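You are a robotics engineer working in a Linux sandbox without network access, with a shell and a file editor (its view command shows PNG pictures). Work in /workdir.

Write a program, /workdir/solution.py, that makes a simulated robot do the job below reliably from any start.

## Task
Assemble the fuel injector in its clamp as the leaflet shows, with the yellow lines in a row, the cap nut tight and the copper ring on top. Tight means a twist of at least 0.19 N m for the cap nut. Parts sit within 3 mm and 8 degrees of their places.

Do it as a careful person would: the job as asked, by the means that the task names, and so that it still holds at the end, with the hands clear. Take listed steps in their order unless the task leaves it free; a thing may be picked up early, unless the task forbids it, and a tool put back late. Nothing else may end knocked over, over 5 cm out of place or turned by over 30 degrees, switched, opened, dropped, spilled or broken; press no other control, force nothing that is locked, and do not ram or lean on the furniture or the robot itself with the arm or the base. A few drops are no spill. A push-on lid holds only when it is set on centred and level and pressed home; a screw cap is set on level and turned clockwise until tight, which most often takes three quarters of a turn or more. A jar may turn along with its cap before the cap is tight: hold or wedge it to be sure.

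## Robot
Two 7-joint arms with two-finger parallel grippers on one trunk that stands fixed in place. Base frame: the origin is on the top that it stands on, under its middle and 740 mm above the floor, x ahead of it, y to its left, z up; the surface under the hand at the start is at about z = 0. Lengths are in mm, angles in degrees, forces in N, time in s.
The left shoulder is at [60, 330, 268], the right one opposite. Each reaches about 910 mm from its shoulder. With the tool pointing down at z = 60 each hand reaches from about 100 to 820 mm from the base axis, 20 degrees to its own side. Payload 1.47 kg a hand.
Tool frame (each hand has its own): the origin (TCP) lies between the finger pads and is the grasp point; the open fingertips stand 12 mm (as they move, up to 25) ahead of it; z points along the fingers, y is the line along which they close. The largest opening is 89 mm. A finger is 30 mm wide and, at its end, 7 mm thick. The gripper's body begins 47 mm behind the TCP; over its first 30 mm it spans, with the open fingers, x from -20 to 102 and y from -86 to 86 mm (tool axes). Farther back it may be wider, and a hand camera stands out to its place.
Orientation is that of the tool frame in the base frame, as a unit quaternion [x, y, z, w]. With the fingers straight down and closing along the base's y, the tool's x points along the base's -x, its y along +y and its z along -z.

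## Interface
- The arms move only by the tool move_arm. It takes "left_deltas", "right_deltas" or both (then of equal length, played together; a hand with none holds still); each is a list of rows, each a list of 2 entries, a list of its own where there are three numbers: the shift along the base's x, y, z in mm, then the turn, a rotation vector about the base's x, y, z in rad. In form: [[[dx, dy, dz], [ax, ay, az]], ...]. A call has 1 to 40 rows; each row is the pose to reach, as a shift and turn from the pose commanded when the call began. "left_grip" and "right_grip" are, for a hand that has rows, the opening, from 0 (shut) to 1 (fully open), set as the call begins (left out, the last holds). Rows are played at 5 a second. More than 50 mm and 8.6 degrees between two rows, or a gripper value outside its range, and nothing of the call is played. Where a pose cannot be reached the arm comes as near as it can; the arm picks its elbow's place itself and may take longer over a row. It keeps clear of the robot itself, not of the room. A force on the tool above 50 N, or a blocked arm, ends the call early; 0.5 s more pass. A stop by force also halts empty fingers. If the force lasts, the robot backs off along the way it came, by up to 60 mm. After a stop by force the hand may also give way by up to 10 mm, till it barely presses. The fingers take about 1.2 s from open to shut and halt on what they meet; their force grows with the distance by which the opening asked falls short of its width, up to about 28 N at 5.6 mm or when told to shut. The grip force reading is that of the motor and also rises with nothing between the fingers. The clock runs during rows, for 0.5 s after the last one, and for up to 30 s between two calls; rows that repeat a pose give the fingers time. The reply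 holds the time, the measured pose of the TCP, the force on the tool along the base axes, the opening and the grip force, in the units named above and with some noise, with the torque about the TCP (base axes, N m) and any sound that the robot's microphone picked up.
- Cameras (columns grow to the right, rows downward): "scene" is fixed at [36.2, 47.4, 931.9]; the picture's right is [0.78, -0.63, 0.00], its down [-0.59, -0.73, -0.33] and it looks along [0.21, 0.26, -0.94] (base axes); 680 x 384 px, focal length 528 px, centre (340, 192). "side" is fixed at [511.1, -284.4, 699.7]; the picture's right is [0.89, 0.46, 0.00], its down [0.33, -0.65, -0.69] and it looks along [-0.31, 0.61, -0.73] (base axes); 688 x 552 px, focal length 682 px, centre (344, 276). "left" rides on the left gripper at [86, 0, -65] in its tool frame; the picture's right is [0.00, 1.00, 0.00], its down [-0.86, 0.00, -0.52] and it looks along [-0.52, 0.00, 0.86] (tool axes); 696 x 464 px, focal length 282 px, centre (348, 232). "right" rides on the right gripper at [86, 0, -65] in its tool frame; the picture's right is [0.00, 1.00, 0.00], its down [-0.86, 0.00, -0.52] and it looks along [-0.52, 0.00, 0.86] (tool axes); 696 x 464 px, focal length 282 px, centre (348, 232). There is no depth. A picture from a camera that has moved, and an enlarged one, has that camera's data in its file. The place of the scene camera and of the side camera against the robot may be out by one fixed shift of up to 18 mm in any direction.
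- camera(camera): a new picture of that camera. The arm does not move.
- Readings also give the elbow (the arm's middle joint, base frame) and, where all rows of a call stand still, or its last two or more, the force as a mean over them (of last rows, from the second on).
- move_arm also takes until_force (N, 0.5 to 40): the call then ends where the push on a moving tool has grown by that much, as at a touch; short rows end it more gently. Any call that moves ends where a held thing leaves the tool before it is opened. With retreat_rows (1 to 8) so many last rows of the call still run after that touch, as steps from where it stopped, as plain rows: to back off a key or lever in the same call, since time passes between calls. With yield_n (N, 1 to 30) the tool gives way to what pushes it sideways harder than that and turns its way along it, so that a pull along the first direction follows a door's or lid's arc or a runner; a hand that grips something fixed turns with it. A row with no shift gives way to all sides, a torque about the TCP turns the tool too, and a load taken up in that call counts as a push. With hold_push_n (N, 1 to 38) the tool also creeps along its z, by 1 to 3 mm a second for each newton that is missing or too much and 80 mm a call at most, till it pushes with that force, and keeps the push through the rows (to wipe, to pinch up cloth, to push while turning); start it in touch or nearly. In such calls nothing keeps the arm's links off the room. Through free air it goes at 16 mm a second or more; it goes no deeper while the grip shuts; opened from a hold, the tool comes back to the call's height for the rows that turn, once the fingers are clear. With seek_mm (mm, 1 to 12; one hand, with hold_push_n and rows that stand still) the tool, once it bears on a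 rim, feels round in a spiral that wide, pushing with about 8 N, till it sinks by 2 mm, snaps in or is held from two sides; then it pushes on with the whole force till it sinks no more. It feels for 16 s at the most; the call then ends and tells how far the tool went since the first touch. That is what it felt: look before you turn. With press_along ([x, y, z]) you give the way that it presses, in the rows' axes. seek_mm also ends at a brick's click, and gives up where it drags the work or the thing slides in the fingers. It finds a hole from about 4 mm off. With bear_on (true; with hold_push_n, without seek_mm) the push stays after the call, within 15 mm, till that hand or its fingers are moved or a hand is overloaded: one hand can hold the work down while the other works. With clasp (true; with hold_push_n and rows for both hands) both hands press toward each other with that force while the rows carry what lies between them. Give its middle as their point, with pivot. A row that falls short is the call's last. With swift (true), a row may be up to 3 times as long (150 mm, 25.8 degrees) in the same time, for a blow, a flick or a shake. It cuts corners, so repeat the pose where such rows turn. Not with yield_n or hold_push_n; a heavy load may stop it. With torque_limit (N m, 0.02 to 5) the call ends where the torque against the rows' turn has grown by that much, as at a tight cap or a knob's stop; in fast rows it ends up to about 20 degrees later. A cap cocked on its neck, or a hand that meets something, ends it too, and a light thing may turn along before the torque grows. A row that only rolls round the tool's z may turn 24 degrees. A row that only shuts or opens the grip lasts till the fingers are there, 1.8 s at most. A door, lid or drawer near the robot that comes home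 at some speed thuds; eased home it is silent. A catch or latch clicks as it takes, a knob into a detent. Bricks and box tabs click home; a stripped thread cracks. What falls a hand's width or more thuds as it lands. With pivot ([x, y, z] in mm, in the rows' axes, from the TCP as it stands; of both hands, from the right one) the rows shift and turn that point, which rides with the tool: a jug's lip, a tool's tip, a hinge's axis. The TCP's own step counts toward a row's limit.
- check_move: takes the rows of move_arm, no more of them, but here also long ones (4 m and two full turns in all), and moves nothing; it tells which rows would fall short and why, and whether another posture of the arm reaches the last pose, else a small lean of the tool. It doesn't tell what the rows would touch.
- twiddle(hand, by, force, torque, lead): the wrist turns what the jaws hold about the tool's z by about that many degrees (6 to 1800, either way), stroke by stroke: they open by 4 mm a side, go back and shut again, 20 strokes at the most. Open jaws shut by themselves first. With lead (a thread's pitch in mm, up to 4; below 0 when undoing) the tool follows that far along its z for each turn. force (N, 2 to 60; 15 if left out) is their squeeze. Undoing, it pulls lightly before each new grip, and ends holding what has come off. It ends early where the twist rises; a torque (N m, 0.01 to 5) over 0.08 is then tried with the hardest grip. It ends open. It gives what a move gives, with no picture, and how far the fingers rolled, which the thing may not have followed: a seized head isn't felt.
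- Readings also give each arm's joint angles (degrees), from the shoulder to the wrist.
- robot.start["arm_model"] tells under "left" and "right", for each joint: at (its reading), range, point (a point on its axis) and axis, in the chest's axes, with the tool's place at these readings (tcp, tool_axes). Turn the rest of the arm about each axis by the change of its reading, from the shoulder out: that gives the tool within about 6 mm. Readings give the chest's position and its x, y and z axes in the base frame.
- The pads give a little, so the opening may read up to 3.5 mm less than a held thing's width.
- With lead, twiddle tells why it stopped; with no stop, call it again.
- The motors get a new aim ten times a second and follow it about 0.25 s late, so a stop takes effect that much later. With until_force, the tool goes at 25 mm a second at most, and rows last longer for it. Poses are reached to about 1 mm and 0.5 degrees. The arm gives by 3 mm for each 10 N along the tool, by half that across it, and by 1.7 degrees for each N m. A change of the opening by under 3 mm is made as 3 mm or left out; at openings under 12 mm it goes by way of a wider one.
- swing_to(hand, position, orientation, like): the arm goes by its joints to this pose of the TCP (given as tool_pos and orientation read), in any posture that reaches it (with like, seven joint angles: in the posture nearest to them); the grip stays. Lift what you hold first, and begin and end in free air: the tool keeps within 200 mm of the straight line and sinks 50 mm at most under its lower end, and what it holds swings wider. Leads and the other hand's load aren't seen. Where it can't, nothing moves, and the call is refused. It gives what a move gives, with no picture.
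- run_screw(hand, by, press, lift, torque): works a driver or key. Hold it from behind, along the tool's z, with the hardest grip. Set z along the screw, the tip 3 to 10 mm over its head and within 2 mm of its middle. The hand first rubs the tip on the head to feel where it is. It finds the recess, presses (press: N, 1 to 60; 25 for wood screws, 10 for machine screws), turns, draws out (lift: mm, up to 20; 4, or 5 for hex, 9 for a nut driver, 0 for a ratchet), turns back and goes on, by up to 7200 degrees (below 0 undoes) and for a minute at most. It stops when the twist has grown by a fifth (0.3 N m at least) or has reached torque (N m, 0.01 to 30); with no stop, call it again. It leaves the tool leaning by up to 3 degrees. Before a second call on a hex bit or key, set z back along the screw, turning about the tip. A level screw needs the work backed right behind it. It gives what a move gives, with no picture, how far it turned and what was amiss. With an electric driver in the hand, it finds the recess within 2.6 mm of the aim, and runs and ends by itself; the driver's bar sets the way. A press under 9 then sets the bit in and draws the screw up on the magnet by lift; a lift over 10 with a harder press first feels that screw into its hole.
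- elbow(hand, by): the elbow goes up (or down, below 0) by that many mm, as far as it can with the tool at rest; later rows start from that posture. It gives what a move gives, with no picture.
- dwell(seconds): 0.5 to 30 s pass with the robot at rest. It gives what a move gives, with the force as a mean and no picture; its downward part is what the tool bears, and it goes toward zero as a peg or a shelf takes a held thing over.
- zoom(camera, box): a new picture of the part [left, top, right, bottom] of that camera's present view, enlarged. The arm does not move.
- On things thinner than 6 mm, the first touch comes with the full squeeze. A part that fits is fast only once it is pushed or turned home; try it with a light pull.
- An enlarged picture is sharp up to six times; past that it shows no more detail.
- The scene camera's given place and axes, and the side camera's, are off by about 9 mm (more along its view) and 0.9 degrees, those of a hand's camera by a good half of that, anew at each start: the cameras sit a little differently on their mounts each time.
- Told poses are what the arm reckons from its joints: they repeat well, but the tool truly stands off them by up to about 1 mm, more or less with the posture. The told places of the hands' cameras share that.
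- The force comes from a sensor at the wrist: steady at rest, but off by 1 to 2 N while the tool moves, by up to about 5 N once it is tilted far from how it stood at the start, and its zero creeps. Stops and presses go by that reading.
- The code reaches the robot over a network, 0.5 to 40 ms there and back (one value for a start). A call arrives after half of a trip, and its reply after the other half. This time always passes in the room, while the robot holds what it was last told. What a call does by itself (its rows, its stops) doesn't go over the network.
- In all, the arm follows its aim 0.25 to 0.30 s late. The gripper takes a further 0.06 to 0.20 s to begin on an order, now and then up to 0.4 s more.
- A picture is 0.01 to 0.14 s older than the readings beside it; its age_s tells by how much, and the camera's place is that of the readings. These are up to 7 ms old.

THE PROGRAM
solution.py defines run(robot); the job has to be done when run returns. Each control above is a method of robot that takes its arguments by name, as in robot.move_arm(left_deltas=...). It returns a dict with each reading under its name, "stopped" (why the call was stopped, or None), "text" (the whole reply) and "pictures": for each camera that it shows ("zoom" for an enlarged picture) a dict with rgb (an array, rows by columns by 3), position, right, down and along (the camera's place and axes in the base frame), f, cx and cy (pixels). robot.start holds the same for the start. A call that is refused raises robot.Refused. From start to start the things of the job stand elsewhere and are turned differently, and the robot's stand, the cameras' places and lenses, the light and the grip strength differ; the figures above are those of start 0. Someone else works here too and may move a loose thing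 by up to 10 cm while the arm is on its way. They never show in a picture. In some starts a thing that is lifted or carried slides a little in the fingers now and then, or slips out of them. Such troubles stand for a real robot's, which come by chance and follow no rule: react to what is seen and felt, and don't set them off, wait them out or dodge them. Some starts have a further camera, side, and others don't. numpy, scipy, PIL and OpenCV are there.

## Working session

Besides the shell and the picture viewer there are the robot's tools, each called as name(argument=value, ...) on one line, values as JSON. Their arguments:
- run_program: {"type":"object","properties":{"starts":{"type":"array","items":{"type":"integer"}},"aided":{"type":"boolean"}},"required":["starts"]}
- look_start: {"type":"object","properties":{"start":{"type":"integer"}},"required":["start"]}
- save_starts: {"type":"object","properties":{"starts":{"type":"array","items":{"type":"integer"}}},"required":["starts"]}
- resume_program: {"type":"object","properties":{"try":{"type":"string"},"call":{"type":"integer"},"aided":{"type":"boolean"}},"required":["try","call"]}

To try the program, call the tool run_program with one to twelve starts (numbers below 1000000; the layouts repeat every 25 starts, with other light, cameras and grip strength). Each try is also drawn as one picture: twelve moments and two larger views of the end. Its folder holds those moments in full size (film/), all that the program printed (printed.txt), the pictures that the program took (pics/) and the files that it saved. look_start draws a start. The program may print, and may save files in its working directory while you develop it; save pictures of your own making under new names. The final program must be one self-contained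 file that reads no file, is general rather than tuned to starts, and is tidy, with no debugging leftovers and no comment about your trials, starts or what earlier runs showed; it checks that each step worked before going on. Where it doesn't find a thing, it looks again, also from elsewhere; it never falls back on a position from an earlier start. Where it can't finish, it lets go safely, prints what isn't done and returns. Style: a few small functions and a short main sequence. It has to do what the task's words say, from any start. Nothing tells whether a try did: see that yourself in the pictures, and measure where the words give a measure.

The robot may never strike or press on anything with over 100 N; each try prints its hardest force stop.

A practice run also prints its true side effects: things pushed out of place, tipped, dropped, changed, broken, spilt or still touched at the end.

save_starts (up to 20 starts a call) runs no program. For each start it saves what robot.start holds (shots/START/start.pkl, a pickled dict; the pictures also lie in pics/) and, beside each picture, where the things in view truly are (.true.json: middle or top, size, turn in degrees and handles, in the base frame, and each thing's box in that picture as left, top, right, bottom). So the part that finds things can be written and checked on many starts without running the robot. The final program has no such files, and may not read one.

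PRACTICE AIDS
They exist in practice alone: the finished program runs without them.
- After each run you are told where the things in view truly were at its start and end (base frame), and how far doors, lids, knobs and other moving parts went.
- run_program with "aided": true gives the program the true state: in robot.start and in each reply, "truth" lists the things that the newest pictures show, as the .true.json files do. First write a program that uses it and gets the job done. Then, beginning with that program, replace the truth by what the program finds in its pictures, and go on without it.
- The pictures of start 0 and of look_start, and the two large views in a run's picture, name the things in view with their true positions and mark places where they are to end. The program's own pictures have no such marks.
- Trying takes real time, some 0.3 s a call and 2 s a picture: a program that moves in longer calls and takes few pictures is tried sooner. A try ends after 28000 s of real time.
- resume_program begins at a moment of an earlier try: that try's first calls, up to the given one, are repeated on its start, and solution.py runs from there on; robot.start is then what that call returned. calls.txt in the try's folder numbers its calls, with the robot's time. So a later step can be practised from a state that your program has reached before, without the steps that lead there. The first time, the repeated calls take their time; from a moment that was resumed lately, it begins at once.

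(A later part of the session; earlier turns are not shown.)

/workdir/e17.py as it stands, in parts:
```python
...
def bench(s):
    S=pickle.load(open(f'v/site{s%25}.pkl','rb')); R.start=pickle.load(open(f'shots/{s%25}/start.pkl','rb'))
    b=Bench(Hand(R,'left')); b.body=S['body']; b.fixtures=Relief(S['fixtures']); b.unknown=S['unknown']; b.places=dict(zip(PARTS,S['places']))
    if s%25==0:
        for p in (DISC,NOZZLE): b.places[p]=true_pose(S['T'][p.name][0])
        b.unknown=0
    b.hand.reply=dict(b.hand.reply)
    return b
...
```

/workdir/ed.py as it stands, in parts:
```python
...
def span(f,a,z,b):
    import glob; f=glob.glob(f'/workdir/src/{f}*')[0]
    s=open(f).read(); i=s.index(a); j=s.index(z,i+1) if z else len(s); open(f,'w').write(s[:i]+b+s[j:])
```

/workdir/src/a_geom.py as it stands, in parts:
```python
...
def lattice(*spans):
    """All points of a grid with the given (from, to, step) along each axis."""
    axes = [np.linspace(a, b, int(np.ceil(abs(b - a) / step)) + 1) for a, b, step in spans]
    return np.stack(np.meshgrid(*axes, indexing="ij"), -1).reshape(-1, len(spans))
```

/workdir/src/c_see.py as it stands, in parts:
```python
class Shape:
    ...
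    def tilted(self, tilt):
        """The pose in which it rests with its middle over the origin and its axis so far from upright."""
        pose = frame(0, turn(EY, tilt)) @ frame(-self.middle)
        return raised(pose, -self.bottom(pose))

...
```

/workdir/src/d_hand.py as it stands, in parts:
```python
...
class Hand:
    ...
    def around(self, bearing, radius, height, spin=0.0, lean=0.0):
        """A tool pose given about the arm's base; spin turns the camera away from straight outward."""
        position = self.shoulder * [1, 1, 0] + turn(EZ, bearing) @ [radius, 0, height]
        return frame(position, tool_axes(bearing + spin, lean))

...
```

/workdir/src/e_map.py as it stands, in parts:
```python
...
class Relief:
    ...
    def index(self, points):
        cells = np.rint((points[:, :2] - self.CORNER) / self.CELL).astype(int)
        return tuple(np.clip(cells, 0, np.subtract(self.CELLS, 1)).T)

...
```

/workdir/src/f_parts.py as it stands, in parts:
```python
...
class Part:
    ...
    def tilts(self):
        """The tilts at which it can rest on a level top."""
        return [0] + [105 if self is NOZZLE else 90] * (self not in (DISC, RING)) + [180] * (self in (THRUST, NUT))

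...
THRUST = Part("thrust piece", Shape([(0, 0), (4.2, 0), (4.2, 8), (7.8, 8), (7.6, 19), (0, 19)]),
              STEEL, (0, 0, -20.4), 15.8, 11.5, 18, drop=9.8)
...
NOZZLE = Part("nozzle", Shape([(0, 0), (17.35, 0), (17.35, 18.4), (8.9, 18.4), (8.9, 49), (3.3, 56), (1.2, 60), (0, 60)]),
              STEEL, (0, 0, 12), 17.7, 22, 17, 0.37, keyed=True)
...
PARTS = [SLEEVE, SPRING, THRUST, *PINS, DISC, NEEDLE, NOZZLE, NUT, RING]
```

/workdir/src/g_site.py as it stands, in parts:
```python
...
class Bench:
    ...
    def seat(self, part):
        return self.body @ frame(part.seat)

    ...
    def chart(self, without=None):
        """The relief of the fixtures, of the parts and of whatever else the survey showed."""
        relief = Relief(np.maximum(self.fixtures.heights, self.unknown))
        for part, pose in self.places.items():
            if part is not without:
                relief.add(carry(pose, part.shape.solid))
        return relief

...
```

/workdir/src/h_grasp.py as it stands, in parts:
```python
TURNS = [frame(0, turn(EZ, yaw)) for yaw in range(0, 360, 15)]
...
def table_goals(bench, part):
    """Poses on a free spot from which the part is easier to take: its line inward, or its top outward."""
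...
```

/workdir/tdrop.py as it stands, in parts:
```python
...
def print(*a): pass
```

```bash
cd /workdir && cat src/h_grasp.py src/i_job.py src/j_main.py
```

```text
TURNS = [frame(0, turn(EZ, yaw)) for yaw in range(0, 360, 15)]


@dataclass
class Grasp:
    cost: float
    width: float
    opening: float
    pick: np.ndarray  # the tool where it takes the part
    held: np.ndarray  # the part in the tool's axes
    goal: np.ndarray  # the part where it is let go

    def tool(self, pose):
        """The tool's pose with the part at this one."""
        return pose @ np.linalg.inv(self.held)


def holds(part, upward):
    """Ways for the pads to lie on a part whose axis points up (1), level (0) or down (-1): each a cost,
    the width between the pads and the tool's pose in the part's axes."""
    free, way_up = (1.5, part.shape.flip) if upward < 0 else (part.free, np.eye(4))
    line = np.outer(np.arange(max(free, 0) + 0.25, part.shape.height, 0.5), EZ)
    line = line[np.abs(part.shape.depth(carry(way_up, line)) - part.width / 2) < 0.6]
    leans = [lean for lean in range(-126, 127, 9) if (abs(lean) < 50 if upward else abs(lean) > 40)]
    asides = [sign * aside for sign in (1, -1) for aside in (2.2, 3.4, 6, 10, 15, 20, 24)]
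    for lean, aside, higher in product(leans, asides, (0, 0.13, 0.27)):
        axes = tool_axes(0, lean)
        lowest = axes @ [-15 if lean > 0 else 15, 0, FINGERTIP]
        hold = frame([aside, 0, free + higher * len(line)] - lowest, axes)
        x, _, z = carry(np.linalg.inv(hold), line).T
        touched = np.hypot(np.maximum(np.abs(x) - 11, 0), np.maximum(np.abs(z - 6) - 15, 0)) < 4
        share = touched.sum() / min(len(line), 56)
        if share > 0.4:
            cost = 60 * max(0, 1 - share) + 0.4 * abs(x[touched].mean()) + 0.3 * abs(lean) + 20 * higher + 9 / abs(aside)
            yield cost, part.width, way_up @ hold
    if part is NUT and not upward:
        for deep, lean in product((18, 12), (0, 5, 10)):
            hold = frame(part.shape.middle + (FINGERTIP - deep) * EY, turn(EX, 90))
            yield 20 - deep, part.shape.height, frame(0, turn(EZ, lean)) @ hold


def awkwardness(hand, relief, pose, opening, with_fingers=False):
    """A cost for how near the hand is to the things around it and to the ends of its reach."""
    points, (spin, _, roll) = hand_points(opening), hand.polar(pose)[3:]
    placed, in_finger = carry(pose, points), points[:, 2] > -34
    cost = 4 * hand.cramped(pose, points) + 25 * hand.folded(pose) + (spin / 45) ** 2 + 0.4 * abs(roll)
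    wrist_out = np.hypot(*(carry(pose, -WRIST * EZ) - hand.shoulder)[:2])
    cost += 0.2 * (1 + pose[2, 2]) * max(0, 250 - wrist_out) + 6 * hand.tried[hand.stance(pose)]
    for margin, weight in ((2, 1000), (4, 30), (8, 10), (14, 4)):
        cost += weight * (relief.rise(placed[~in_finger], margin + 4) > -4
                          or with_fingers and relief.rise(placed[in_finger], margin) > -0.2)
    return cost


def grasps(bench, part, goals):
    """The ways to take the part where it rests and to bring it to one of the (cost, pose) goals, the best first."""
    hand, relief, pose = bench.hand, bench.chart(without=part), bench.places[part]
    upward, waiting = round(pose[2, 2]), []
    ends = [pose, pose @ part.shape.flip][:1 + part.shape.reversible]
    for least, width, hold in sorted(holds(part, upward), key=lambda item: item[0]):
        while waiting and waiting[-1].cost < least:
            yield waiting.pop()

        @cache
        def endings(turned):
            found = []
            for cost, goal in goals:
                place = goal @ TURNS[turned] @ hold
                if abs(place[2, 1]) < 0.55 and place[2, 2] < 0.6:
                    fall = max(0, 1 - carry(place, hand_points(width))[:, 2].min())
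                    cost += 8 * fall + awkwardness(hand, relief, raised(place, fall), width + 8)
                    found.append((cost, raised(goal, fall)))
            return found

        for end, (turned, grip), (gap, doubt) in product(ends, enumerate(TURNS @ hold), ((12, 0), (7, 8))):
            pick, turned = end @ grip, turned * (part.keyed and upward > 0)
            if pick[2, 2] < -0.55 and abs(pick[2, 1]) < 0.55:
                cost = least + doubt + awkwardness(hand, relief, pick, width + gap, True)
                held = np.linalg.inv(TURNS[turned] @ hold)
                waiting += [Grasp(cost + more, width, width + gap, pick, held, goal)
                            for more, goal in (endings(turned) if cost < 300 else []) if cost + more < 300]
        waiting.sort(key=lambda grasp: -grasp.cost)
    yield from reversed(waiting)


def plan(bench, part, goals):
    """The best grasp whose two ends the arm can reach."""
    hand, asked = bench.hand, {}

    def reaches(pose):
        key = hand.stance(pose)
        if key not in asked and len(asked) < 80:
            asked[key] = bench.can_reach(pose)
        return asked.get(key)

    hand.grip(part.width + 12)
    for grasp in grasps(bench, part, goals):
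        ends = grasp.pick, grasp.tool(grasp.goal)
        if all(map(reaches, ends)):
            hand.tried.update(map(hand.stance, ends))
            return grasp
    raise Trouble("the fingers cannot get at it")


def seat_goals(bench, part):
    upright = bench.places[part][2, 2] > 0.5
    turns = TURNS[:int(bench.places[part][2, 2] > 0.99)] if part.keyed else TURNS[::12] if part in PINS and upright else TURNS
    return [(0, raised(bench.seat(part), part.drop) @ turned) for turned in turns]


def table_goals(bench, part):
    """Poses on a free spot from which the part is easier to take: its line inward, or its top outward."""
    room = ndimage.distance_transform_edt(bench.chart(without=part).heights == 0)
    spots = np.array([bench.hand.around(bearing, radius, 0.5) for bearing, radius in lattice((-70, 70, 4), (290, 400, 15))])
    spot = spots[room[bench.relief.index(spots[:, :3, 3])].argmax()] * [1, -1, -1, 1]
    ways = [] if part.slot or part is THRUST else TURNS[:1]
    if bench.places[part][2, 2] < 0.5:
        ways += [part.shape.tilted(tilt) @ rolled for tilt in part.tilts()[1:2] for rolled in TURNS[::6]]
    goals = [spot @ turned @ way for turned in TURNS for way in ways]
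    return [(60 + 20 * spot[:2, 0] @ (goal[:2, 0] * part.keyed - goal[:2, 2]), goal) for goal in goals]
def check_hold(hand, grasp):
    excess = hand.width - grasp.width
    if excess < -0.7 * grasp.width:
        hand.load = hand.load[:0]
    if not -2.5 < excess < 2:
        raise Trouble("it is not held properly")


def pick(bench, part, grasp):
    """Takes the part and lifts it."""
    hand, pose = bench.hand, bench.places[part]
    fingertips = carry(grasp.pick, hand_points(grasp.opening))[:, 2].min()
    hand.grip(grasp.opening)
    bench.travel(grasp.pick, carry(pose, part.shape.solid)[:, 2].max() + 13 - fingertips)
    view = hand.look(carry(pose, part.shape.middle), 60 + part.shape.height / 2)
    seen, share = fit(part.showing(pose), pose, [view], SHIFTS[:2], (1.5, 0.8, 0.5))
    keep("hover", [view]); say(" hover", share, (seen - pose)[:2, 3], hand.polar(grasp.pick), hand.polar(grasp.tool(grasp.goal))[3:], grasp.cost)  #DEV
    if share < 0.45 * part.sure:
        raise Trouble("it is no longer where it was")
    hand.move(grasp.pick, pace=3, until_force=6)
    if hand.pose[2, 3] > grasp.pick[2, 3] + 2:
        raise Trouble("the fingers met something on the way down")
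    hand.home_in(grasp.pick)
    hand.grip(0)
    check_hold(hand, grasp)
    off = between(np.eye(4), np.linalg.inv(grasp.pick) @ hand.pose) * [1, 0, 1, 0, 1, 0]
    grasp.held = np.linalg.inv(nudged(np.eye(4), off)) @ grasp.held
    say(" gripped", hand.width, off, hand.read("contact_force"), hand.robot.n); hand.robot.watch(hand, part, grasp.held)  #DEV
    keep("grip", [hand.look(carry(hand.pose @ grasp.held, part.shape.middle), 90)], tool=hand.pose, held=grasp.held, part=PARTS.index(part))  #DEV
    del bench.places[part]
    bench.relief, hand.load = bench.chart(), carry(grasp.held, part.shape.rim[0])
    hand.move(raised(grasp.pick, 16), pace=6)
    check_hold(hand, grasp)


def release(bench, part, pose):
    """Lets the part go, so that it comes to rest at the pose, and takes the hand off it."""
    hand = bench.hand
    hand.load = hand.load[:0]
    hand.grip(hand.width + 8)
    bench.places[part], bench.guesses[part] = pose, [pose]
    bench.relief = bench.chart()
    bench.withdraw()


def approach(bench, place, above):
    """Brings the held part to so far above the place, the last of the way by feel, in case it has slid."""
    bench.travel(place, above + SLIP)
    if bench.hand.move(raised(place, above), pace=3, until_force=5):
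        bench.hand.home_in(raised(place, above))


def set_down(bench, part, grasp, place):
    approach(bench, place, 16)
    bench.hand.move(place, pace=2.5, until_force=4)
    release(bench, part, bench.hand.pose @ grasp.held)


def fetch(bench, part):
    """Finds the part and takes it in a way that suits its seat; if it lies badly, it is first laid elsewhere."""
    for last in (False, False, True):
        bench.locate(part)
        grasp = plan(bench, part, seat_goals(bench, part) + ([] if last else table_goals(bench, part)))
        pick(bench, part, grasp)
        if grasp.goal[2, 3] > BODY_TOP / 2:
            return grasp
        set_down(bench, part, grasp, grasp.tool(grasp.goal))
        say(" RELAID", true(part.name))  #DEV


def lower(hand, part, grasp, place):
    """Lowers the held part to the place. Where it meets a rim, a close fit is felt in and others are tried aside."""
    level, close_fit = raised(hand.aim, place[2, 3] - hand.pose[2, 3]), part in (SLEEVE, SPRING, THRUST)
    for i in range(5 if close_fit else 10):
        aside = frame(turn(EZ, 137.5 * i) @ EX * (0.3 if close_fit else 0.7) * np.sqrt(i)) @ level
        if i:
            hand.move(raised(hand.aim, 11), raised(aside, hand.pose[2, 3] - aside[2, 3] + 12), pace=6)
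        if not hand.move(aside, pace=2.5, until_force=5) and close_fit and i and hand.pose[2, 3] > place[2, 3] + 1.5:
            hand.play([hand.aim] * 2, hold_push_n=6, seek_mm=4, press_along=[0, 0, -1])
            say("  seek", hand.reply["text"][-130:].replace("\n", " "))  #DEV
            hand.aim = hand.pose
            hand.play([raised(hand.aim, 0.7)])
        say("  peck", between(place, hand.pose)[:3], true(part.name))  #DEV
        check_hold(hand, grasp)
        if hand.pose[2, 3] < place[2, 3] + 1.5:
            return
    raise Trouble("it would not go in")


def press(hand, home, force):
    """Pushes down toward home with up to that force, steering against the arm's outward give, and eases off."""
    aim, inward = hand.aim, unit((hand.shoulder - home[:3, 3])[:2])
    for _ in range(24):
        felt, miss = np.array(hand.read("contact_force")), between(hand.pose, home)
        if felt[2] > force or miss[2] > 0:
            break
        aim = nudged(aim, [*(0.2 * felt[:2] + 0.7 * miss[:2] + 0.5 * inward), -2, 0, 0, 0])
        hand.play([aim])
        hand.aim = aim
    say("  press", _, -miss[:3], felt, true("dowel pin"))  #DEV
    hand.move(raised(home, -miss[2]), pace=4)


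def insert(bench, part, grasp):
    """Sets the held part in its seat; if it does not go in, it is put back."""
    hand, place = bench.hand, grasp.tool(grasp.goal)
    try:
        approach(bench, place, bench.relief.rise(carry(place, hand.load), 10) + 5)
        check_hold(hand, grasp)
        keep("held", [hand.look(carry(hand.pose @ grasp.held, part.shape.middle), 90)], tool=hand.pose, held=grasp.held, body=bench.body, part=PARTS.index(part)); say(" entry", carry(hand.pose @ grasp.held, part.shape.middle), true(part.name), hand.robot.n)  #DEV
        lower(hand, part, grasp, raised(place, 6) if part in PINS else place)
    except Trouble:
        if len(hand.load):
            set_down(bench, part, grasp, grasp.pick)
        raise
    if part in PINS:
        press(hand, raised(place, -2), 22)
    bench.mounted.append(part)
    release(bench, part, bench.seat(part))


def touch(bench, point):
    """Brings the shut fingers down on the point; gives the tool's pose at the touch."""
    hand = bench.hand
    pose = hand.eased(frame(point + FINGERTIP * EZ, tool_axes(heading(point - hand.shoulder))), hand_points(0))
    hand.grip(0)
    bench.travel(pose, 8)
    hand.home_in(raised(pose, 8))
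    if hand.move(raised(pose, -8), pace=1.5, until_force=3):
        raise Trouble("nothing was felt where it should be")
    say("  touch", between(pose, hand.pose)[:3], hand.read("contact_force"), hand.polar(pose)[4])  #DEV
    return raised(pose, hand.pose[2, 3] - pose[2, 3])


def feel_face(bench):
    """The height of the body's top as the fingertips feel it."""
    pose = touch(bench, bench.body[:3, 3])
    bench.withdraw()
    return carry(pose, [12, 0, FINGERTIP])[2]


def set_upright(bench, pin):
    """Pinches the pin's top from two sides in turn."""
    hand, top = bench.hand, raised(bench.seat(pin), pin.shape.height)
    hand.move(raised(hand.aim, 6))
    hand.grip(17)
    for sides in ((0, 180), (90, -90)):
        poses = [hand.eased(top @ frame((FINGERTIP - 7) * EZ, tool_axes(side)), hand_points(17)) for side in sides]
        pose = min(poses, key=lambda pose: awkwardness(hand, bench.relief, pose, 17))
        bench.travel(pose, 15)
        if hand.move(pose, pace=3, until_force=5):
            hand.home_in(pose)
            hand.grip(0)
            hand.grip(17)
            say("  pinch", true("dowel pin"))  #DEV
        hand.move(raised(pose, 15))


def drive_home(bench, pin):
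    """Presses the pin in with the fingertips till it stands out no more than it should."""
    top = carry(bench.seat(pin), 2 * pin.shape.middle)
    for force in (24, 33, 42, 42, 0):
        pose = touch(bench, top)
        excess = carry(pose, FINGERTIP * EZ)[2] - bench.face - (top[2] - BODY_TOP)
        say("  excess", excess)  #DEV
        if excess < (0.7 if force else 1.5):
            return bench.withdraw()
        press(bench.hand, raised(pose, -excess - 0.5), force)
        set_upright(bench, pin)
    raise Trouble("it would not go home")


def tighten(bench):
    """Screws the cap nut down till the twist is reached."""
    hand = bench.hand
    pose = hand.around(*hand.polar(raised(bench.body, 35))[:3])
    pose = raised(pose, 12 * hand.folded(pose))
    hand.grip(NUT.width + 14)
    bench.travel(pose, 45)
    if not hand.move(pose, pace=5, until_force=6):
        raise Trouble("the fingers do not go round it")
    hand.home_in(pose)
    for _ in range(5):
        hand.reply = hand.robot.twiddle(hand=hand.name, by=1800, force=25, torque=TIGHT, lead=1.5)
        hand.aim = hand.pose
        say(" twiddle", hand.reply["fingers rolled"], hand.pose[:3, 3], true("cap nut"), true("nozzle"), true("stop disc"), hand.robot.n)  #DEV
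        say("   text", hand.reply["text"].replace("\n", " | "))  #DEV
        if "twist" in (hand.reply["stopped"] or ""):
            return bench.withdraw()
    raise Trouble("it did not get tight")


def evidence(bench, part):
    """How clearly the part shows in its seat: about 1 or more where it is there."""
    hand, seat, shape = bench.hand, bench.seat(part), part.shape
    top = carry(seat, 2 * shape.middle)
    if part in (SLEEVE, SPRING):
        over = [bench.body @ frame(135 * EZ, tool_axes(side)) @ frame(-CAMERA[:3, 3]) for side in range(0, 360, 15)]
        views = bench.pictures([min(over, key=lambda pose: awkwardness(hand, bench.relief, pose, 89))], top, 50)
    else:
        views = bench.inspect(top, 90, 70)
    pose, share = fit(shape.above(part.hidden), seat, views, SHIFTS[:len(views) + 1], (1.5, 0.8, 0.5))
    face = top + 0.82 * shape.radius * np.array(TURNS)[:, :3, 0]
    colour = np.median([sample(view.colour, view.project(face)[None]) for view in views], (0, 1, 2)) - hand.table
    tint = np.subtract(part.colour, STEEL)
    keep("set", views, body=bench.body, part=PARTS.index(part)); say(" set", share / part.sure, (pose - seat)[:3, 3], colour[:2].round(2), true(part.name), hand.robot.n)  #DEV
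    return share / part.sure * ((colour[:2] - STEEL - 0.3 * tint) @ tint >= 0 and np.linalg.norm(pose - seat) < 3)


def mount(bench, part):
    """Takes the part to its seat, makes it fast there and checks it."""
    if part not in bench.mounted:
        insert(bench, part, fetch(bench, part))
    if part in PINS:
        drive_home(bench, part)
    if part is NUT:
        tighten(bench)
    if evidence(bench, part) < 0.7:
        raise Trouble("it does not show in its seat")
    if part is THRUST:
        bench.face = feel_face(bench)
def let_go(bench):
    """Sets down whatever the fingers still hold, opens them and takes them clear."""
    hand = bench.hand
    if len(hand.load):
        hand.move(raised(hand.aim, -carry(hand.aim, hand.points())[:, 2].min()), pace=4, until_force=4)
        hand.load = hand.load[:0]
    hand.grip(hand.width + 8)
    bench.withdraw()


def look_again(bench, part, attempt):
    """Finds out how things stand after a mishap with the part; every other time from other places."""
    if bench.places:
        least = 0.7 if part in bench.mounted else 1.15
        bench.mounted = PARTS[:PARTS.index(part) + int(evidence(bench, part) > least)]
    bench.survey(0 if attempt % 2 else 4 * attempt, part)


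def persist(bench, part):
    """Mounts the part, trying anew after a mishap; true if it is done."""
    bench.hand.tried.clear()
    for attempt in range(7):
        try:
            if attempt:
                look_again(bench, part, attempt)
            elif not bench.places:
                bench.survey()
            mount(bench, part)
            return True
        except (Trouble, bench.hand.robot.Refused) as trouble:
            print(f"The {part.name}: {trouble}.")
            say("TROUBLE", part.name, trouble, bench.hand.polar(bench.hand.pose), bench.hand.width, true(part.name), bench.hand.robot.n)  #DEV
            with suppress(Trouble):
                let_go(bench)
    return False


def run(robot):
    robot = Spy(robot)  #DEV
    Hand(robot, "right").park(-16)
    bench = Bench(Hand(robot, "left"))
    for done, part in enumerate(PARTS):
        if not persist(bench, part):
            print("Not mounted:", ", ".join(part.name for part in PARTS[done:]))
            return
    bench.hand.move(raised(bench.hand.aim, 60))
    print("The injector is assembled and its cap nut is tight.")
    say("real", time.time() - T0, robot.n)  #DEV
```

```bash
cd /workdir && cat devhook.py tdrop.py e40.py e17.py ed.py lg ev dr
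```

```text
import pickle, time
np.set_printoptions(precision=1,suppress=True,linewidth=200)
LOG=open('log.txt','w'); TRUTH={}; SC={}; NKEEP=[0]; T0=time.time()
import builtins
def say(*a): builtins.print(*[round(float(x),2) if isinstance(x,(float,np.floating)) else x for x in a],file=LOG,flush=True)
def keep(tag,views,**more):
    NKEEP[0]+=1
    pickle.dump(dict(views=[dict(jpg=cv2.imencode('.jpg',v.rgb.astype(np.uint8),[cv2.IMWRITE_JPEG_QUALITY,98,cv2.IMWRITE_JPEG_SAMPLING_FACTOR,cv2.IMWRITE_JPEG_SAMPLING_FACTOR_444])[1],position=v.told[:3,3],right=v.told[:3,0],down=v.told[:3,1],along=v.told[:3,2],f=v.lens[0,0],cx=v.lens[0,2],cy=v.lens[1,2]) for v in views],mount=views[0].mount.copy(),table=views[0].table.copy(),truth=dict(TRUTH),**more),open(f'k{NKEEP[0]:03d}_{tag.replace(" ","-")}.pkl','wb'))
def note_truth(reply):
    L=reply.get('truth') or []
    for n in {t['name'] for t in L}: TRUTH[n]=[t for t in L if t['name']==n]
def true(n): return 'T'+';'.join('%d %d %d t%d y%d'%(*t['centre'],t['tilt'],t['yaw']) for t in TRUTH.get(n,[])) if TRUTH else ''
class Spy:
    def __init__(s,r): s.r=r; s.n=0; s.w=None; note_truth(r.start)
    def watch(s,hand,part,held): s.w=[hand,part,carry(held,part.shape.middle),held,0]
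    def slid(s,r):
        if not s.w or not len(s.w[0].load) or not r.get('truth') or 'left_tool_pos' not in r: return
        P=frame(r['left_tool_pos'],Rotation.from_quat(r['left_orientation']).as_matrix())
        L=[(carry(np.linalg.inv(P),t['centre']),t['tilt']) for t in r['truth'] if t['name']==s.w[1].name]
        if not L: return
        c,t=min(L,key=lambda l:np.linalg.norm(l[0])); e=np.degrees(np.arccos(abs((P@s.w[3])[2,2]).clip(0,1))); dt=min(t,180-t)-e
        if np.abs(c-s.w[2]).max()>1.9 or abs(dt-s.w[4])>3: say('   SLID',s.n,s.w[1].name,c-s.w[2],'tilt',round(dt),'z',P[2,3]); s.w[2]=c; s.w[4]=dt
    def __getattr__(s,k):
        a=getattr(s.r,k)
        if k in('start','Refused'): return a
        def call(**kw):
            r=a(**kw); s.n+=1; note_truth(r); s.slid(r)
            for key in r:
                if 'sound' in key or 'heard' in key: say('   SOUND',s.n,r[key])
            if r.get('stopped') and 'as much as was asked' not in r['stopped']: say('   STOP',s.n,k,r['stopped'][:130])
            return r
        return call
_insert=insert; DROPPED=set(); RNG=np.random.default_rng()
def insert(bench,part,grasp):
    if part in DROPPED: return _insert(bench,part,grasp)
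    DROPPED.add(part); h=bench.hand; f=RNG.uniform(0.15,0.85); place=raised(grasp.tool(grasp.goal),40)
    p=h.aim.copy(); p[:2,3]+=f*(place-p)[:2,3]; p[2,3]=RNG.uniform(100,max(place[2,3],150)); p=raised(p,max(0,bench.relief.rise(carry(p,h.points()),14)+33))
    with suppress(Trouble): bench.travel(p)
    h.load=h.load[:0]; h.grip(h.width+5); h.robot.dwell(seconds=2); h.look(); say('DROP',part.name,p[:3,3],true(part.name))
    raise Trouble('test drop')
_persist=persist
def persist(bench,part):
    say('RESULT',part.name,_persist(bench,part)); return True
def print(*a): pass
from e17 import *
np.set_printoptions(precision=0)
for a in sys.argv[1:]:
    s,n,x,y,t,yaw,*z=a.split(':'); part=eval(n); b=bench(int(s)); h=b.hand
    for p in PARTS[:PARTS.index(part)]: b.places[p]=b.seat(p)
    b.places[part]=frame([float(x),float(y),float(z[0]) if z else 0],turn(EZ,float(yaw)))@part.shape.tilted(float(t)); print('==',a)
    for k in range(3):
        seen={}; t0=time.time()
        for g in grasps(b,part,seat_goals(b,part)+table_goals(b,part)):
            E=g.pick,g.tool(g.goal)
            for e in E:
                if h.stance(e) not in seen: seen[h.stance(e)]=h.arm.posture(e) is not None
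            if all(seen[h.stance(e)] for e in E): break
        else: print(' none',len(seen)); break
        print(' %d'%g.cost,h.polar(g.pick),h.polar(g.tool(g.goal)),len(seen),'t%d'%(time.time()-t0))
        if g.goal[2,3]>60: break
        b.places[part]=g.goal
import dev; dev.load('abcdefgh'); from dev import *
class R: start=pickle.load(open('shots/0/start.pkl','rb'))
def bench(s):
    S=pickle.load(open(f'v/site{s%25}.pkl','rb')); R.start=pickle.load(open(f'shots/{s%25}/start.pkl','rb'))
    b=Bench(Hand(R,'left')); b.body=S['body']; b.fixtures=Relief(S['fixtures']); b.unknown=S['unknown']; b.places=dict(zip(PARTS,S['places']))
    if s%25==0:
        for p in (DISC,NOZZLE): b.places[p]=true_pose(S['T'][p.name][0])
        b.unknown=0
    b.hand.reply=dict(b.hand.reply)
    return b
def put(h,pose,w):
    h.aim=pose; h.reply['left_joint angles']=h.arm.posture(pose); h.reply['left_gripper_width']=w
def go(b,pose,above,w,o,tag):
    h=b.hand; h.reply['left_gripper_width']=w
    if h.arm.posture(pose) is None: o.append('NOIK '+tag); return
    if b.route(pose,above) is None:
        via=h.around(np.clip(h.polar(h.aim)[0],-90,50),270,280); a=b.route(via,0) is not None; put(h,via,w); o.append('VIA %s %d%d'%(tag,a,b.route(pose,above) is not None))
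    put(h,pose,w)
    if h.read('joint angles') is not None and h.read('joint angles')[5]<0: o.append('flip '+tag)
if __name__=='__main__':
  for s in map(int,sys.argv[1:]):
    b=bench(s); o=[]; t0=time.time(); h=b.hand; b.relief=b.chart()
    for br in SURVEY: go(b,h.around(*br,330,0,20),0,89,o,'survey%d'%br[0])
    for part in PARTS:
        for k in range(3):
            b.relief=b.chart(); n=part.name[-6:]
            for p in b.lookouts(carry(b.places[part],part.shape.middle),115,2): go(b,p,0,89,o,n+'.look')
            g=next((g for g in grasps(b,part,seat_goals(b,part)+table_goals(b,part)) if h.arm.posture(g.pick) is not None and h.arm.posture(g.tool(g.goal)) is not None),None)
            if not g: o.append(n+' NONE r%d'%b.hand.polar(b.places[part])[1]); break
            re=g.goal[2,3]<60
            if re or k or g.cost>33: o.append('%s%s %d w%d r%d %d/%d/%d>%d/%d'%('RELAY '*int(re),n,g.cost,g.width,b.hand.polar(g.pick)[1],*np.rint(b.hand.polar(g.pick)[3:]),*np.rint(b.hand.polar(g.tool(g.goal))[3:5])))
            go(b,g.pick,25,g.opening,o,n+'.pick'); del b.places[part]; b.relief=b.chart(); h.load=carry(g.held,part.shape.rim[0])
            go(b,g.tool(g.goal),16,g.width,o,n+'.place'); h.load=h.load[:0]
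            if not re: break
            b.places[part]=g.goal
        b.places[part]=b.seat(part); b.relief=b.chart()
        for p in b.lookouts(b.body[:3,3],70,2): go(b,p,0,89,o,n+'.set')
    print(s,'R%d'%b.hand.polar(b.body)[1],' | '.join(o),'t%d'%(time.time()-t0),flush=True)
def sub(f,a,b):
    import glob; f=glob.glob(f'/workdir/src/{f}*')[0] if len(f)==1 else f
    s=open(f).read(); assert s.count(a)==1,(f,a,s.count(a)); open(f,'w').write(s.replace(a,b))
def span(f,a,z,b):
    import glob; f=glob.glob(f'/workdir/src/{f}*')[0]
    s=open(f).read(); i=s.index(a); j=s.index(z,i+1) if z else len(s); open(f,'w').write(s[:i]+b+s[j:])
#!/bin/bash
d=${2:+$(ls -d /workdir/runs/*_start$2 | tail -1)}; d=${d:-$(ls -d /workdir/runs/* | tail -1)}
cat $d/log.txt | sed 's/np.float..//g; s/\.0\([],)]\)/\1/g' | tr -d "(),'" | tr -s " " | cut -c1-${1:-200}
#!/bin/bash
for s in "$@"; do echo "== $s: $(./lg 50 $s | awk '/peck/{n++} /^ set/{printf "%d ",n; n=0} /^real/{print $0}')"; ./lg 150 $s | grep "SLID\|SHORT\|POSTURE\|NOROUTE\|TROUBLE\|RELAID\|STOP\|SOUND\|${X:-@@}" | grep -v "twist at the wrist rose"; done
#!/bin/bash
# drop test digest
for s in "$@"; do echo "== $s"; ./lg 300 $s | grep "^DROP\|^TROUBLE\|^RESULT\|RELAID" | grep -v "test drop" | sed -E 's/^TROUBLE (spacer sleeve|spring|thrust piece|dowel pin|stop disc|nozzle needle|nozzle|cap nut|copper ring) ([^[]*)\[.*/ !\2/; s/^RESULT .* (True|False)/ => \1@/; s/^DROP ([a-z ]*)\[[^]]*\]/\1/; s/it was //; s/it is //; s/the fingers //' | tr -d '\n' | tr '@' '\n'; echo; done
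```

```bash
cd /workdir && python - <<'E'
from ed import *
span('h','def table_goals',None,'''def table_goals(bench, part):
    """Poses on a free spot from which the part is easier to take: its line inward, or its top outward."""
    room = ndimage.distance_transform_edt(bench.chart(without=part).heights == 0)
    spots = np.array([bench.hand.around(bearing, radius, 0.5) for bearing, radius in lattice((-70, 70, 4), (290, 400, 15))])
    spot = spots[room[bench.relief.index(spots[:, :3, 3])].argmax()] * [1, -1, -1, 1]
    ways = [] if part.slot or part is THRUST else [(60, TURNS[0])]
    if bench.places[part][2, 2] < 0.5:
        ways += [(140 if part.keyed else 60, part.shape.tilted(tilt) @ rolled)
                 for tilt in part.tilts()[1:2] for rolled in TURNS[::6]]
    goals = [(cost, spot @ turned @ way) for turned in TURNS for cost, way in ways]
    return [(cost + 20 * spot[:2, 0] @ (goal[:2, 0] * part.keyed - goal[:2, 2]), goal) for cost, goal in goals]
''')
E
python e40.py 20:NOZZLE:297:2:105:117 20:NOZZLE:297:2:105:-60 20:NOZZLE:297:2:105:20 20:NOZZLE:297:2:105:200
```

```text
== 20:NOZZLE:297:2:105:117
 124 [-54. 386.  31. 171. -33.   0.] [-68. 309.  44. 152.  72.   0.] 2 t2
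 0 [-66. 290.  48. -15.  -0.   0.] [  1. 242. 159.  13.  -0.   0.] 2 t0
== 20:NOZZLE:297:2:105:-60
 none 0
== 20:NOZZLE:297:2:105:20
 none 0
== 20:NOZZLE:297:2:105:200
 221 [ -57.  393.   31. -107.   -7.   14.] [-66. 314.  32.   0.  -6.  -0.] 2 t1
 95 [-66. 309.  31.   0. -33.   0.] [-68. 309.  44. 152.  72.   0.] 2 t2
 0 [-66. 290.  48. -15.  -0.   0.] [  1. 242. 159.  13.  -0.   0.] 2 t0
```

```bash
cd /workdir && python - <<'E'
from e17 import *
np.set_printoptions(precision=0)
b=bench(20); print(b.body[:3,3]); 
for p in PARTS: print(p.name,b.places[p][:3,3],end='; ')
for p in PARTS[:7]: b.places[p]=b.seat(p)
r=b.chart(without=NOZZLE)
print(); print(r.heights[r.index(lattice((250,350,10),(-50,50,10)))].reshape(11,11))
E
python e40.py 20:NOZZLE:330:500:105:117 20:NOZZLE:330:500:105:-60 20:NOZZLE:330:500:105:20 20:NOZZLE:330:500:105:200
```

```text
[302. 335. 100.]
spacer sleeve [383. 471.  16.]; spring [199. 597.  -0.]; thrust piece [211. 367.   0.]; dowel pin [310. 489.   4.]; dowel pin [305. 540.   5.]; stop disc [208. 295.   1.]; nozzle needle [299. 590.   5.]; nozzle [325. 163.  -0.]; cap nut [416. 393.  23.]; copper ring [225. 223.  17.]; 
[[ 0.  0.  0.  0.  0.  0.  0.  0.  0.  0.  0.]
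 [ 0.  0.  0.  0.  0.  0.  0.  0.  0.  0.  0.]
 [ 0.  0.  0.  0.  0.  0.  0.  0.  0.  0.  0.]
 [ 0.  0.  0.  0.  0.  0.  0.  0.  0.  0.  0.]
 [32.  0.  0.  0.  0.  0.  0.  0.  0.  0.  0.]
 [56. 40. 32.  0.  0.  0.  0.  0.  0.  0.  0.]
 [64. 72. 64. 48. 32.  0.  0.  0.  0.  0.  0.]
 [72. 64. 56. 48. 40.  0.  0.  0.  0.  0.  0.]
 [56. 40. 32. 24.  0.  0.  0.  0.  0.  0.  0.]
 [32. 16.  0.  0.  0.  0.  0.  0.  0.  0.  0.]
 [ 0.  0.  0.  0.  0.  0.  0.  0.  0.  0.  0.]]
== 20:NOZZLE:330:500:105:117
 none 0
== 20:NOZZLE:330:500:105:-60
 none 0
== 20:NOZZLE:330:500:105:20
 none 0
== 20:NOZZLE:330:500:105:200
 none 0
```

```bash
cd /workdir && python e40.py 20:NOZZLE:330:150:105:117 20:NOZZLE:330:150:105:-60 20:NOZZLE:330:150:105:20 20:NOZZLE:330:150:105:200; timeout 560 ./par e17.py 0 1 2 3 7 8
```

```text
== 20:NOZZLE:330:150:105:117
 152 [-32. 308.  31. 149. -33.   0.] [-68. 309.  44. 152.  72.   0.] 2 t2
 0 [-66. 290.  48. -15.  -0.   0.] [  1. 242. 159.  13.  -0.   0.] 2 t0
== 20:NOZZLE:330:150:105:-60
 96 [-35. 342.  31. -25. -33.   0.] [-68. 309.  44. 152.  72.   0.] 2 t2
 0 [-66. 290.  48. -15.  -0.   0.] [  1. 242. 159.  13.  -0.   0.] 2 t0
== 20:NOZZLE:330:150:105:20
 145 [-32. 332.  30.  52. -15.   0.] [-66. 302.  31.   0. -15.   0.] 2 t2
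 95 [-66. 309.  31.   0. -33.   0.] [-68. 309.  44. 152.  72.   0.] 2 t2
 0 [-66. 290.  48. -15.  -0.   0.] [  1. 242. 159.  13.  -0.   0.] 2 t0
== 20:NOZZLE:330:150:105:200
 103 [ -37.  314.   31. -123.  -33.    0.] [-68. 309.  44. 152.  72.   0.] 2 t2
 0 [-66. 290.  48. -15.  -0.   0.] [  1. 242. 159.  13.  -0.   0.] 2 t0
1 R208 VIA survey95 01 | RELAY ap nut 120 w60 r126 7/0/0>75/0 | flip ap nut.pick | ap nut 22 w43 r301 -14/-36/0>84/54 t32
3 R161 sleeve 38 w15 r168 51/-36/0>-4/-36 | spring 35 w15 r454 -36/0/0>77/90 | nozzle 40 w17 r106 20/-27/0>-105/-27 t35
8 R248 VIA survey95 01 | sleeve 40 w15 r321 60/0/0>67/90 | ap nut 50 w43 r121 38/0/30>-82/-90 t27
0 R261 t24
2 R302 t21
7 R185 sleeve 41 w15 r297 -26/0/0>83/90 t28
```

```bash
cd /workdir && ./mk
```

```text
(no output)
```

run_program(starts=[75,77,79,81,87,88,89,90], aided=true)

```text
start 75: the program ran to its end; ended at 805 s after 501 calls; force stops 0; side effects: none; picture: runs/040_start75/film.png
truly, at the start (base frame, mm): spacer sleeve middle [420.0, 277.0, 7.0], turned -21.0 degrees; spring middle [311.0, 501.0, 16.0], turned -36.0 degrees; thrust piece middle [203.0, 150.0, 10.0], turned -31.0 degrees; dowel pin middle [293.0, 373.0, 19.0], turned -80.0 degrees; dowel pin middle [301.0, 323.0, 19.0], turned -80.0 degrees; stop disc middle [250.0, 86.0, 6.0], turned -87.0 degrees; nozzle needle middle [285.0, 422.0, 31.0], turned -80.0 degrees; nozzle middle [130.0, 230.0, 30.0], turned 79.0 degrees; copper ring middle [268.0, -50.0, 18.0], turned -79.0 degrees; cap nut middle [108.0, 109.0, 22.0], turned 108.0 degrees; injector leaflet middle [564.0, 182.0, 133.0], turned -97.0 degrees; ring peg middle [268.0, -50.0, 11.0], turned -79.0 degrees; valve bonnet middle [276.0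, -201.0, 23.0], turned -95.0 degrees; corroded disc middle [383.0, -251.0, 37.0], turned -95.0 degrees
truly, at the end (base frame, mm): spacer sleeve middle [291.0, 209.0, 51.0], turned -11.0 degrees; spring middle [292.0, 208.0, 73.0], turned -110.0 degrees; thrust piece middle [292.0, 209.0, 90.0], turned -22.0 degrees; stop disc middle [292.0, 209.0, 106.0], turned -95.0 degrees; nozzle needle middle [292.0, 208.0, 127.0], turned -132.0 degrees; nozzle middle [292.0, 209.0, 142.0], turned -95.0 degrees; copper ring middle [291.0, 208.0, 144.0], turned -52.0 degrees; cap nut middle [292.0, 209.0, 112.0], turned 161.0 degrees; parts holder middle [321.0, 377.0, 14.0], turned -80.0 degrees; injector leaflet middle [564.0, 182.0, 133.0], turned -97.0 degrees; new disc middle [255.0, -335.0, 37.0], turned -95.0 degrees; valve leaflet middle [523.0, -534.0, 133.0], turned -95.0 degrees; corroded disc middle [383.0, -251.0, 37.0], turned -95.0 degrees; ring peg middle [268.0, -50.0, 11.0], turned -79.0 degrees; valve bonnet middle [276.0, -201.0, 23.0], turned -95.0 degrees
The cap nut: it is no longer where it was.
The injector is assembled and its cap nut is tight.

start 77: the simulator could not run this start; take another

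start 79: the program ran to its end; ended at 756 s after 477 calls; force stops 0; side effects: none; picture: runs/040_start79/film.png
truly, at the start (base frame, mm): spacer sleeve middle [425.0, 382.0, 7.0], turned 126.0 degrees; spring middle [320.0, 246.0, 26.0], turned -55.0 degrees; thrust piece middle [126.0, 65.0, 10.0], turned -81.0 degrees; dowel pin middle [285.0, 375.0, 19.0], turned -82.0 degrees; dowel pin middle [292.0, 325.0, 19.0], turned -82.0 degrees; stop disc middle [397.0, 60.0, 6.0], turned -76.0 degrees; nozzle needle middle [278.0, 424.0, 31.0], turned -82.0 degrees; nozzle middle [197.0, 149.0, 30.0], turned 139.0 degrees; copper ring middle [229.0, -4.0, 18.0], turned -129.0 degrees; cap nut middle [400.0, -143.0, 22.0], turned -144.0 degrees; parts holder middle [313.0, 379.0, 14.0], turned -82.0 degrees; injector leaflet middle [580.0, 130.0, 133.0], turned -100.0 degrees; ring peg middle [229.0, -4.0, 11.0], turned -129.0 degrees
truly, at the end (base frame, mm): spacer sleeve middle [312.0, 189.0, 51.0], turned 66.0 degrees; spring middle [313.0, 189.0, 73.0], turned 6.0 degrees; thrust piece middle [312.0, 189.0, 90.0], turned -47.0 degrees; dowel pin middle [310.0, 201.0, 105.0], turned -102.0 degrees; dowel pin middle [307.0, 177.0, 105.0], turned -88.0 degrees; stop disc middle [313.0, 189.0, 106.0], turned -96.0 degrees; nozzle needle middle [313.0, 188.0, 127.0], turned -147.0 degrees; nozzle middle [313.0, 189.0, 142.0], turned -95.0 degrees; copper ring middle [313.0, 189.0, 144.0], turned -104.0 degrees; cap nut middle [313.0, 189.0, 112.0], turned -132.0 degrees; parts holder middle [313.0, 379.0, 14.0], turned -82.0 degrees; injector leaflet middle [580.0, 130.0, 133.0], turned -100.0 degrees; new disc middle [269.0,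 -355.0, 37.0], turned -96.0 degrees; ring peg middle [229.0, -4.0, 11.0], turned -129.0 degrees; corroded disc middle [398.0, -272.0, 37.0], turned -96.0 degrees; valve leaflet middle [534.0, -557.0, 133.0], turned -96.0 degrees
The injector is assembled and its cap nut is tight.

start 81: the program ran to its end; ended at 824 s after 499 calls; force stops 0; side effects: none; picture: runs/040_start81/film.png
truly, at the start (base frame, mm): spacer sleeve middle [244.0, 161.0, 7.0], turned 31.0 degrees; spring middle [414.0, 65.0, 16.0], turned 9.0 degrees; thrust piece middle [338.0, 451.0, 10.0], turned 170.0 degrees; dowel pin middle [384.0, 354.0, 19.0], turned -104.0 degrees; dowel pin middle [372.0, 305.0, 19.0], turned -104.0 degrees; stop disc middle [289.0, 37.0, 6.0], turned -31.0 degrees; nozzle needle middle [396.0, 402.0, 31.0], turned -104.0 degrees; nozzle middle [175.0, 299.0, 30.0], turned 112.0 degrees; copper ring middle [113.0, 22.0, 18.0], turned -97.0 degrees; cap nut middle [439.0, 199.0, 22.0], turned -6.0 degrees; parts holder middle [411.0, 347.0, 14.0], turned -104.0 degrees; injector leaflet middle [595.0, 225.0, 133.0], turned -96.0 degrees; ring peg middle [113.0, 22.0, 11.0], turned -97.0 degrees; valve bonnet middle [265.0, -244.0, 23.0], turned -99.0 degrees; corroded disc middle [367.0, -301.0, 37.0], turned -99.0 degrees
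truly, at the end (base frame, mm): spacer sleeve middle [310.0, 164.0, 51.0], turned -171.0 degrees; spring middle [309.0, 163.0, 73.0], turned -13.0 degrees; thrust piece middle [309.0, 164.0, 90.0], turned 106.0 degrees; dowel pin middle [307.0, 176.0, 105.0], turned -112.0 degrees; dowel pin middle [303.0, 152.0, 105.0], turned -113.0 degrees; stop disc middle [310.0, 164.0, 106.0], turned -99.0 degrees; nozzle needle middle [309.0, 163.0, 127.0], turned -159.0 degrees; nozzle middle [310.0, 164.0, 142.0], turned -98.0 degrees; copper ring middle [309.0, 164.0, 144.0], turned -119.0 degrees; cap nut middle [309.0, 164.0, 112.0], turned 2.0 degrees; new disc middle [233.0, -376.0, 37.0], turned -99.0 degrees; parts holder middle [411.0, 347.0, 14.0], turned -103.0 degrees; injector leaflet middle [595.0, 225.0, 133.0], turned -96.0 degrees; corroded disc middle [367.0, -301.0, 37.0], turned -99.0 degrees; ring peg middle [113.0, 22.0, 11.0], turned -97.0 degrees; valve leaflet middle [486.0, -594.0, 133.0], turned -99.0 degrees
The injector is assembled and its cap nut is tight.

start 87: the program ran to its end; ended at 688 s after 443 calls; force stops 0; side effects: none; picture: runs/040_start87/film.png
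truly, at the start (base frame, mm): spacer sleeve middle [367.0, 394.0, 7.0], turned 70.0 degrees; spring middle [385.0, 221.0, 16.0], turned 122.0 degrees; thrust piece middle [165.0, 197.0, 10.0], turned -102.0 degrees; dowel pin middle [193.0, 348.0, 19.0], turned -75.0 degrees; dowel pin middle [206.0, 299.0, 19.0], turned -75.0 degrees; stop disc middle [420.0, 274.0, 6.0], turned 117.0 degrees; nozzle needle middle [181.0, 396.0, 31.0], turned -75.0 degrees; nozzle middle [455.0, 127.0, 30.0], turned 166.0 degrees; copper ring middle [362.0, -25.0, 18.0], turned -122.0 degrees; cap nut middle [194.0, 17.0, 22.0], turned -162.0 degrees; injector leaflet middle [605.0, 166.0, 133.0], turned -86.0 degrees; ring peg middle [362.0, -25.0, 11.0], turned -122.0 degrees; valve bonnet middle [369.0, -188.0, 23.0], turned -85.0 degrees; corroded disc middle [482.0, -219.0, 37.0], turned -85.0 degrees; parts holder middle [220.0, 355.0, 14.0], turned -75.0 degrees; new disc middle [370.0, -324.0, 37.0], turned -85.0 degrees
truly, at the end (base frame, mm): spacer sleeve middle [315.0, 218.0, 51.0], turned 30.0 degrees; spring middle [315.0, 219.0, 73.0], turned 119.0 degrees; thrust piece middle [315.0, 218.0, 90.0], turned -79.0 degrees; dowel pin middle [310.0, 230.0, 105.0], turned -86.0 degrees; dowel pin middle [312.0, 207.0, 105.0], turned -71.0 degrees; stop disc middle [315.0, 219.0, 106.0], turned -86.0 degrees; nozzle needle middle [315.0, 219.0, 127.0], turned -129.0 degrees; nozzle middle [315.0, 219.0, 142.0], turned -85.0 degrees; copper ring middle [316.0, 219.0, 144.0], turned -100.0 degrees; cap nut middle [315.0, 219.0, 112.0], turned -105.0 degrees; parts holder middle [220.0, 355.0, 14.0], turned -75.0 degrees; new disc middle [370.0, -324.0, 37.0], turned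 -85.0 degrees; injector leaflet middle [605.0, 166.0, 133.0], turned -86.0 degrees; ring peg middle [362.0, -25.0, 11.0], turned -122.0 degrees; valve bonnet middle [369.0, -188.0, 23.0], turned -85.0 degrees; corroded disc middle [482.0, -219.0, 37.0], turned -85.0 degrees
The injector is assembled and its cap nut is tight.

start 88: the program ran to its end; ended at 721 s after 457 calls; force stops 0; side effects: none; picture: runs/040_start88/film.png
truly, at the start (base frame, mm): spacer sleeve middle [474.0, 467.0, 23.0], turned 30.0 degrees; spring middle [501.0, 422.0, 16.0], turned -168.0 degrees; thrust piece middle [373.0, 132.0, 10.0], turned -76.0 degrees; dowel pin middle [417.0, 465.0, 19.0], turned -106.0 degrees; dowel pin middle [403.0, 417.0, 19.0], turned -106.0 degrees; stop disc middle [254.0, 259.0, 6.0], turned 176.0 degrees; nozzle needle middle [431.0, 513.0, 31.0], turned -106.0 degrees; nozzle middle [190.0, 332.0, 30.0], turned 77.0 degrees; copper ring middle [172.0, 161.0, 18.0], turned -66.0 degrees; cap nut middle [254.0, 147.0, 22.0], turned 17.0 degrees; parts holder middle [444.0, 457.0, 14.0], turned -106.0 degrees; injector leaflet middle [621.0, 224.0, 133.0], turned -103.0 degrees; valve bonnet middle [280.0, -152.0, 23.0], turned -103.0 degrees; ring peg middle [172.0, 161.0, 11.0], turned -66.0 degrees; corroded disc middle [378.0, -216.0, 37.0], turned -103.0 degrees
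truly, at the end (base frame, mm): spacer sleeve middle [351.0, 252.0, 51.0], turned -51.0 degrees; spring middle [351.0, 253.0, 73.0], turned -158.0 degrees; thrust piece middle [351.0, 253.0, 90.0], turned -57.0 degrees; dowel pin middle [349.0, 265.0, 105.0], turned -134.0 degrees; dowel pin middle [344.0, 241.0, 105.0], turned -134.0 degrees; stop disc middle [351.0, 252.0, 106.0], turned -103.0 degrees; nozzle needle middle [351.0, 252.0, 127.0], turned -149.0 degrees; nozzle middle [351.0, 253.0, 142.0], turned -101.0 degrees; copper ring middle [351.0, 252.0, 144.0], turned -20.0 degrees; cap nut middle [350.0, 252.0, 112.0], turned 25.0 degrees; injector leaflet middle [621.0, 224.0, 133.0], turned -103.0 degrees; valve leaflet middle [478.0, -515.0, 133.0], turned -103.0 degrees; ring peg middle [172.0, 161.0, 11.0], turned -66.0 degrees; parts holder middle [444.0, 457.0, 14.0], turned -106.0 degrees; new disc middle [240.0, -282.0, 37.0], turned -103.0 degrees; corroded disc middle [378.0, -216.0, 37.0], turned -103.0 degrees
The injector is assembled and its cap nut is tight.

start 89: the simulator could not run this start; take another

start 90: the program ran to its end; ended at 1121 s after 661 calls; force stops 0; side effects: none; picture: runs/040_start90/film.png
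truly, at the start (base frame, mm): spacer sleeve middle [415.0, 521.0, 7.0], turned 171.0 degrees; spring middle [307.0, 500.0, 16.0], turned 15.0 degrees; thrust piece middle [473.0, 137.0, 10.0], turned 91.0 degrees; dowel pin middle [447.0, 458.0, 19.0], turned -96.0 degrees; dowel pin middle [442.0, 408.0, 19.0], turned -96.0 degrees; stop disc middle [215.0, 338.0, 6.0], turned -161.0 degrees; nozzle needle middle [452.0, 507.0, 31.0], turned -96.0 degrees; nozzle middle [218.0, 239.0, 30.0], turned 109.0 degrees; copper ring middle [311.0, 130.0, 18.0], turned -76.0 degrees; cap nut middle [446.0, 201.0, 22.0], turned -167.0 degrees; parts holder middle [475.0, 455.0, 14.0], turned -96.0 degrees; injector leaflet middle [630.0, 206.0, 133.0], turned -92.0 degrees; valve bonnet middle [343.0, -149.0, 23.0], turned -97.0 degrees; corroded disc middle [447.0, -202.0, 37.0], turned -97.0 degrees; ring peg middle [311.0, 130.0, 11.0], turned -76.0 degrees
truly, at the end (base frame, mm): spacer sleeve middle [371.0, 260.0, 51.0], turned 174.0 degrees; spring middle [372.0, 260.0, 73.0], turned -4.0 degrees; thrust piece middle [372.0, 260.0, 90.0], turned 130.0 degrees; dowel pin middle [369.0, 272.0, 105.0], turned -117.0 degrees; dowel pin middle [366.0, 249.0, 105.0], turned -117.0 degrees; stop disc middle [372.0, 260.0, 106.0], turned -97.0 degrees; nozzle needle middle [372.0, 261.0, 127.0], turned -132.0 degrees; nozzle middle [372.0, 260.0, 142.0], turned -96.0 degrees; copper ring middle [372.0, 260.0, 144.0], turned -37.0 degrees; cap nut middle [372.0, 260.0, 112.0], turned -145.0 degrees; ring peg middle [311.0, 130.0, 11.0], turned -76.0 degrees; injector leaflet middle [630.0, 206.0, 133.0], turned -92.0 degrees; parts holder middle [475.0, 455.0, 14.0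], turned -96.0 degrees; new disc middle [317.0, -282.0, 37.0], turned -97.0 degrees; valve leaflet middle [578.0, -490.0, 133.0], turned -97.0 degrees; corroded disc middle [447.0, -202.0, 37.0], turned -97.0 degrees
The stop disc: it slipped out of the fingers.
The nozzle: it slipped out of the fingers.
The injector is assembled and its cap nut is tight.
```

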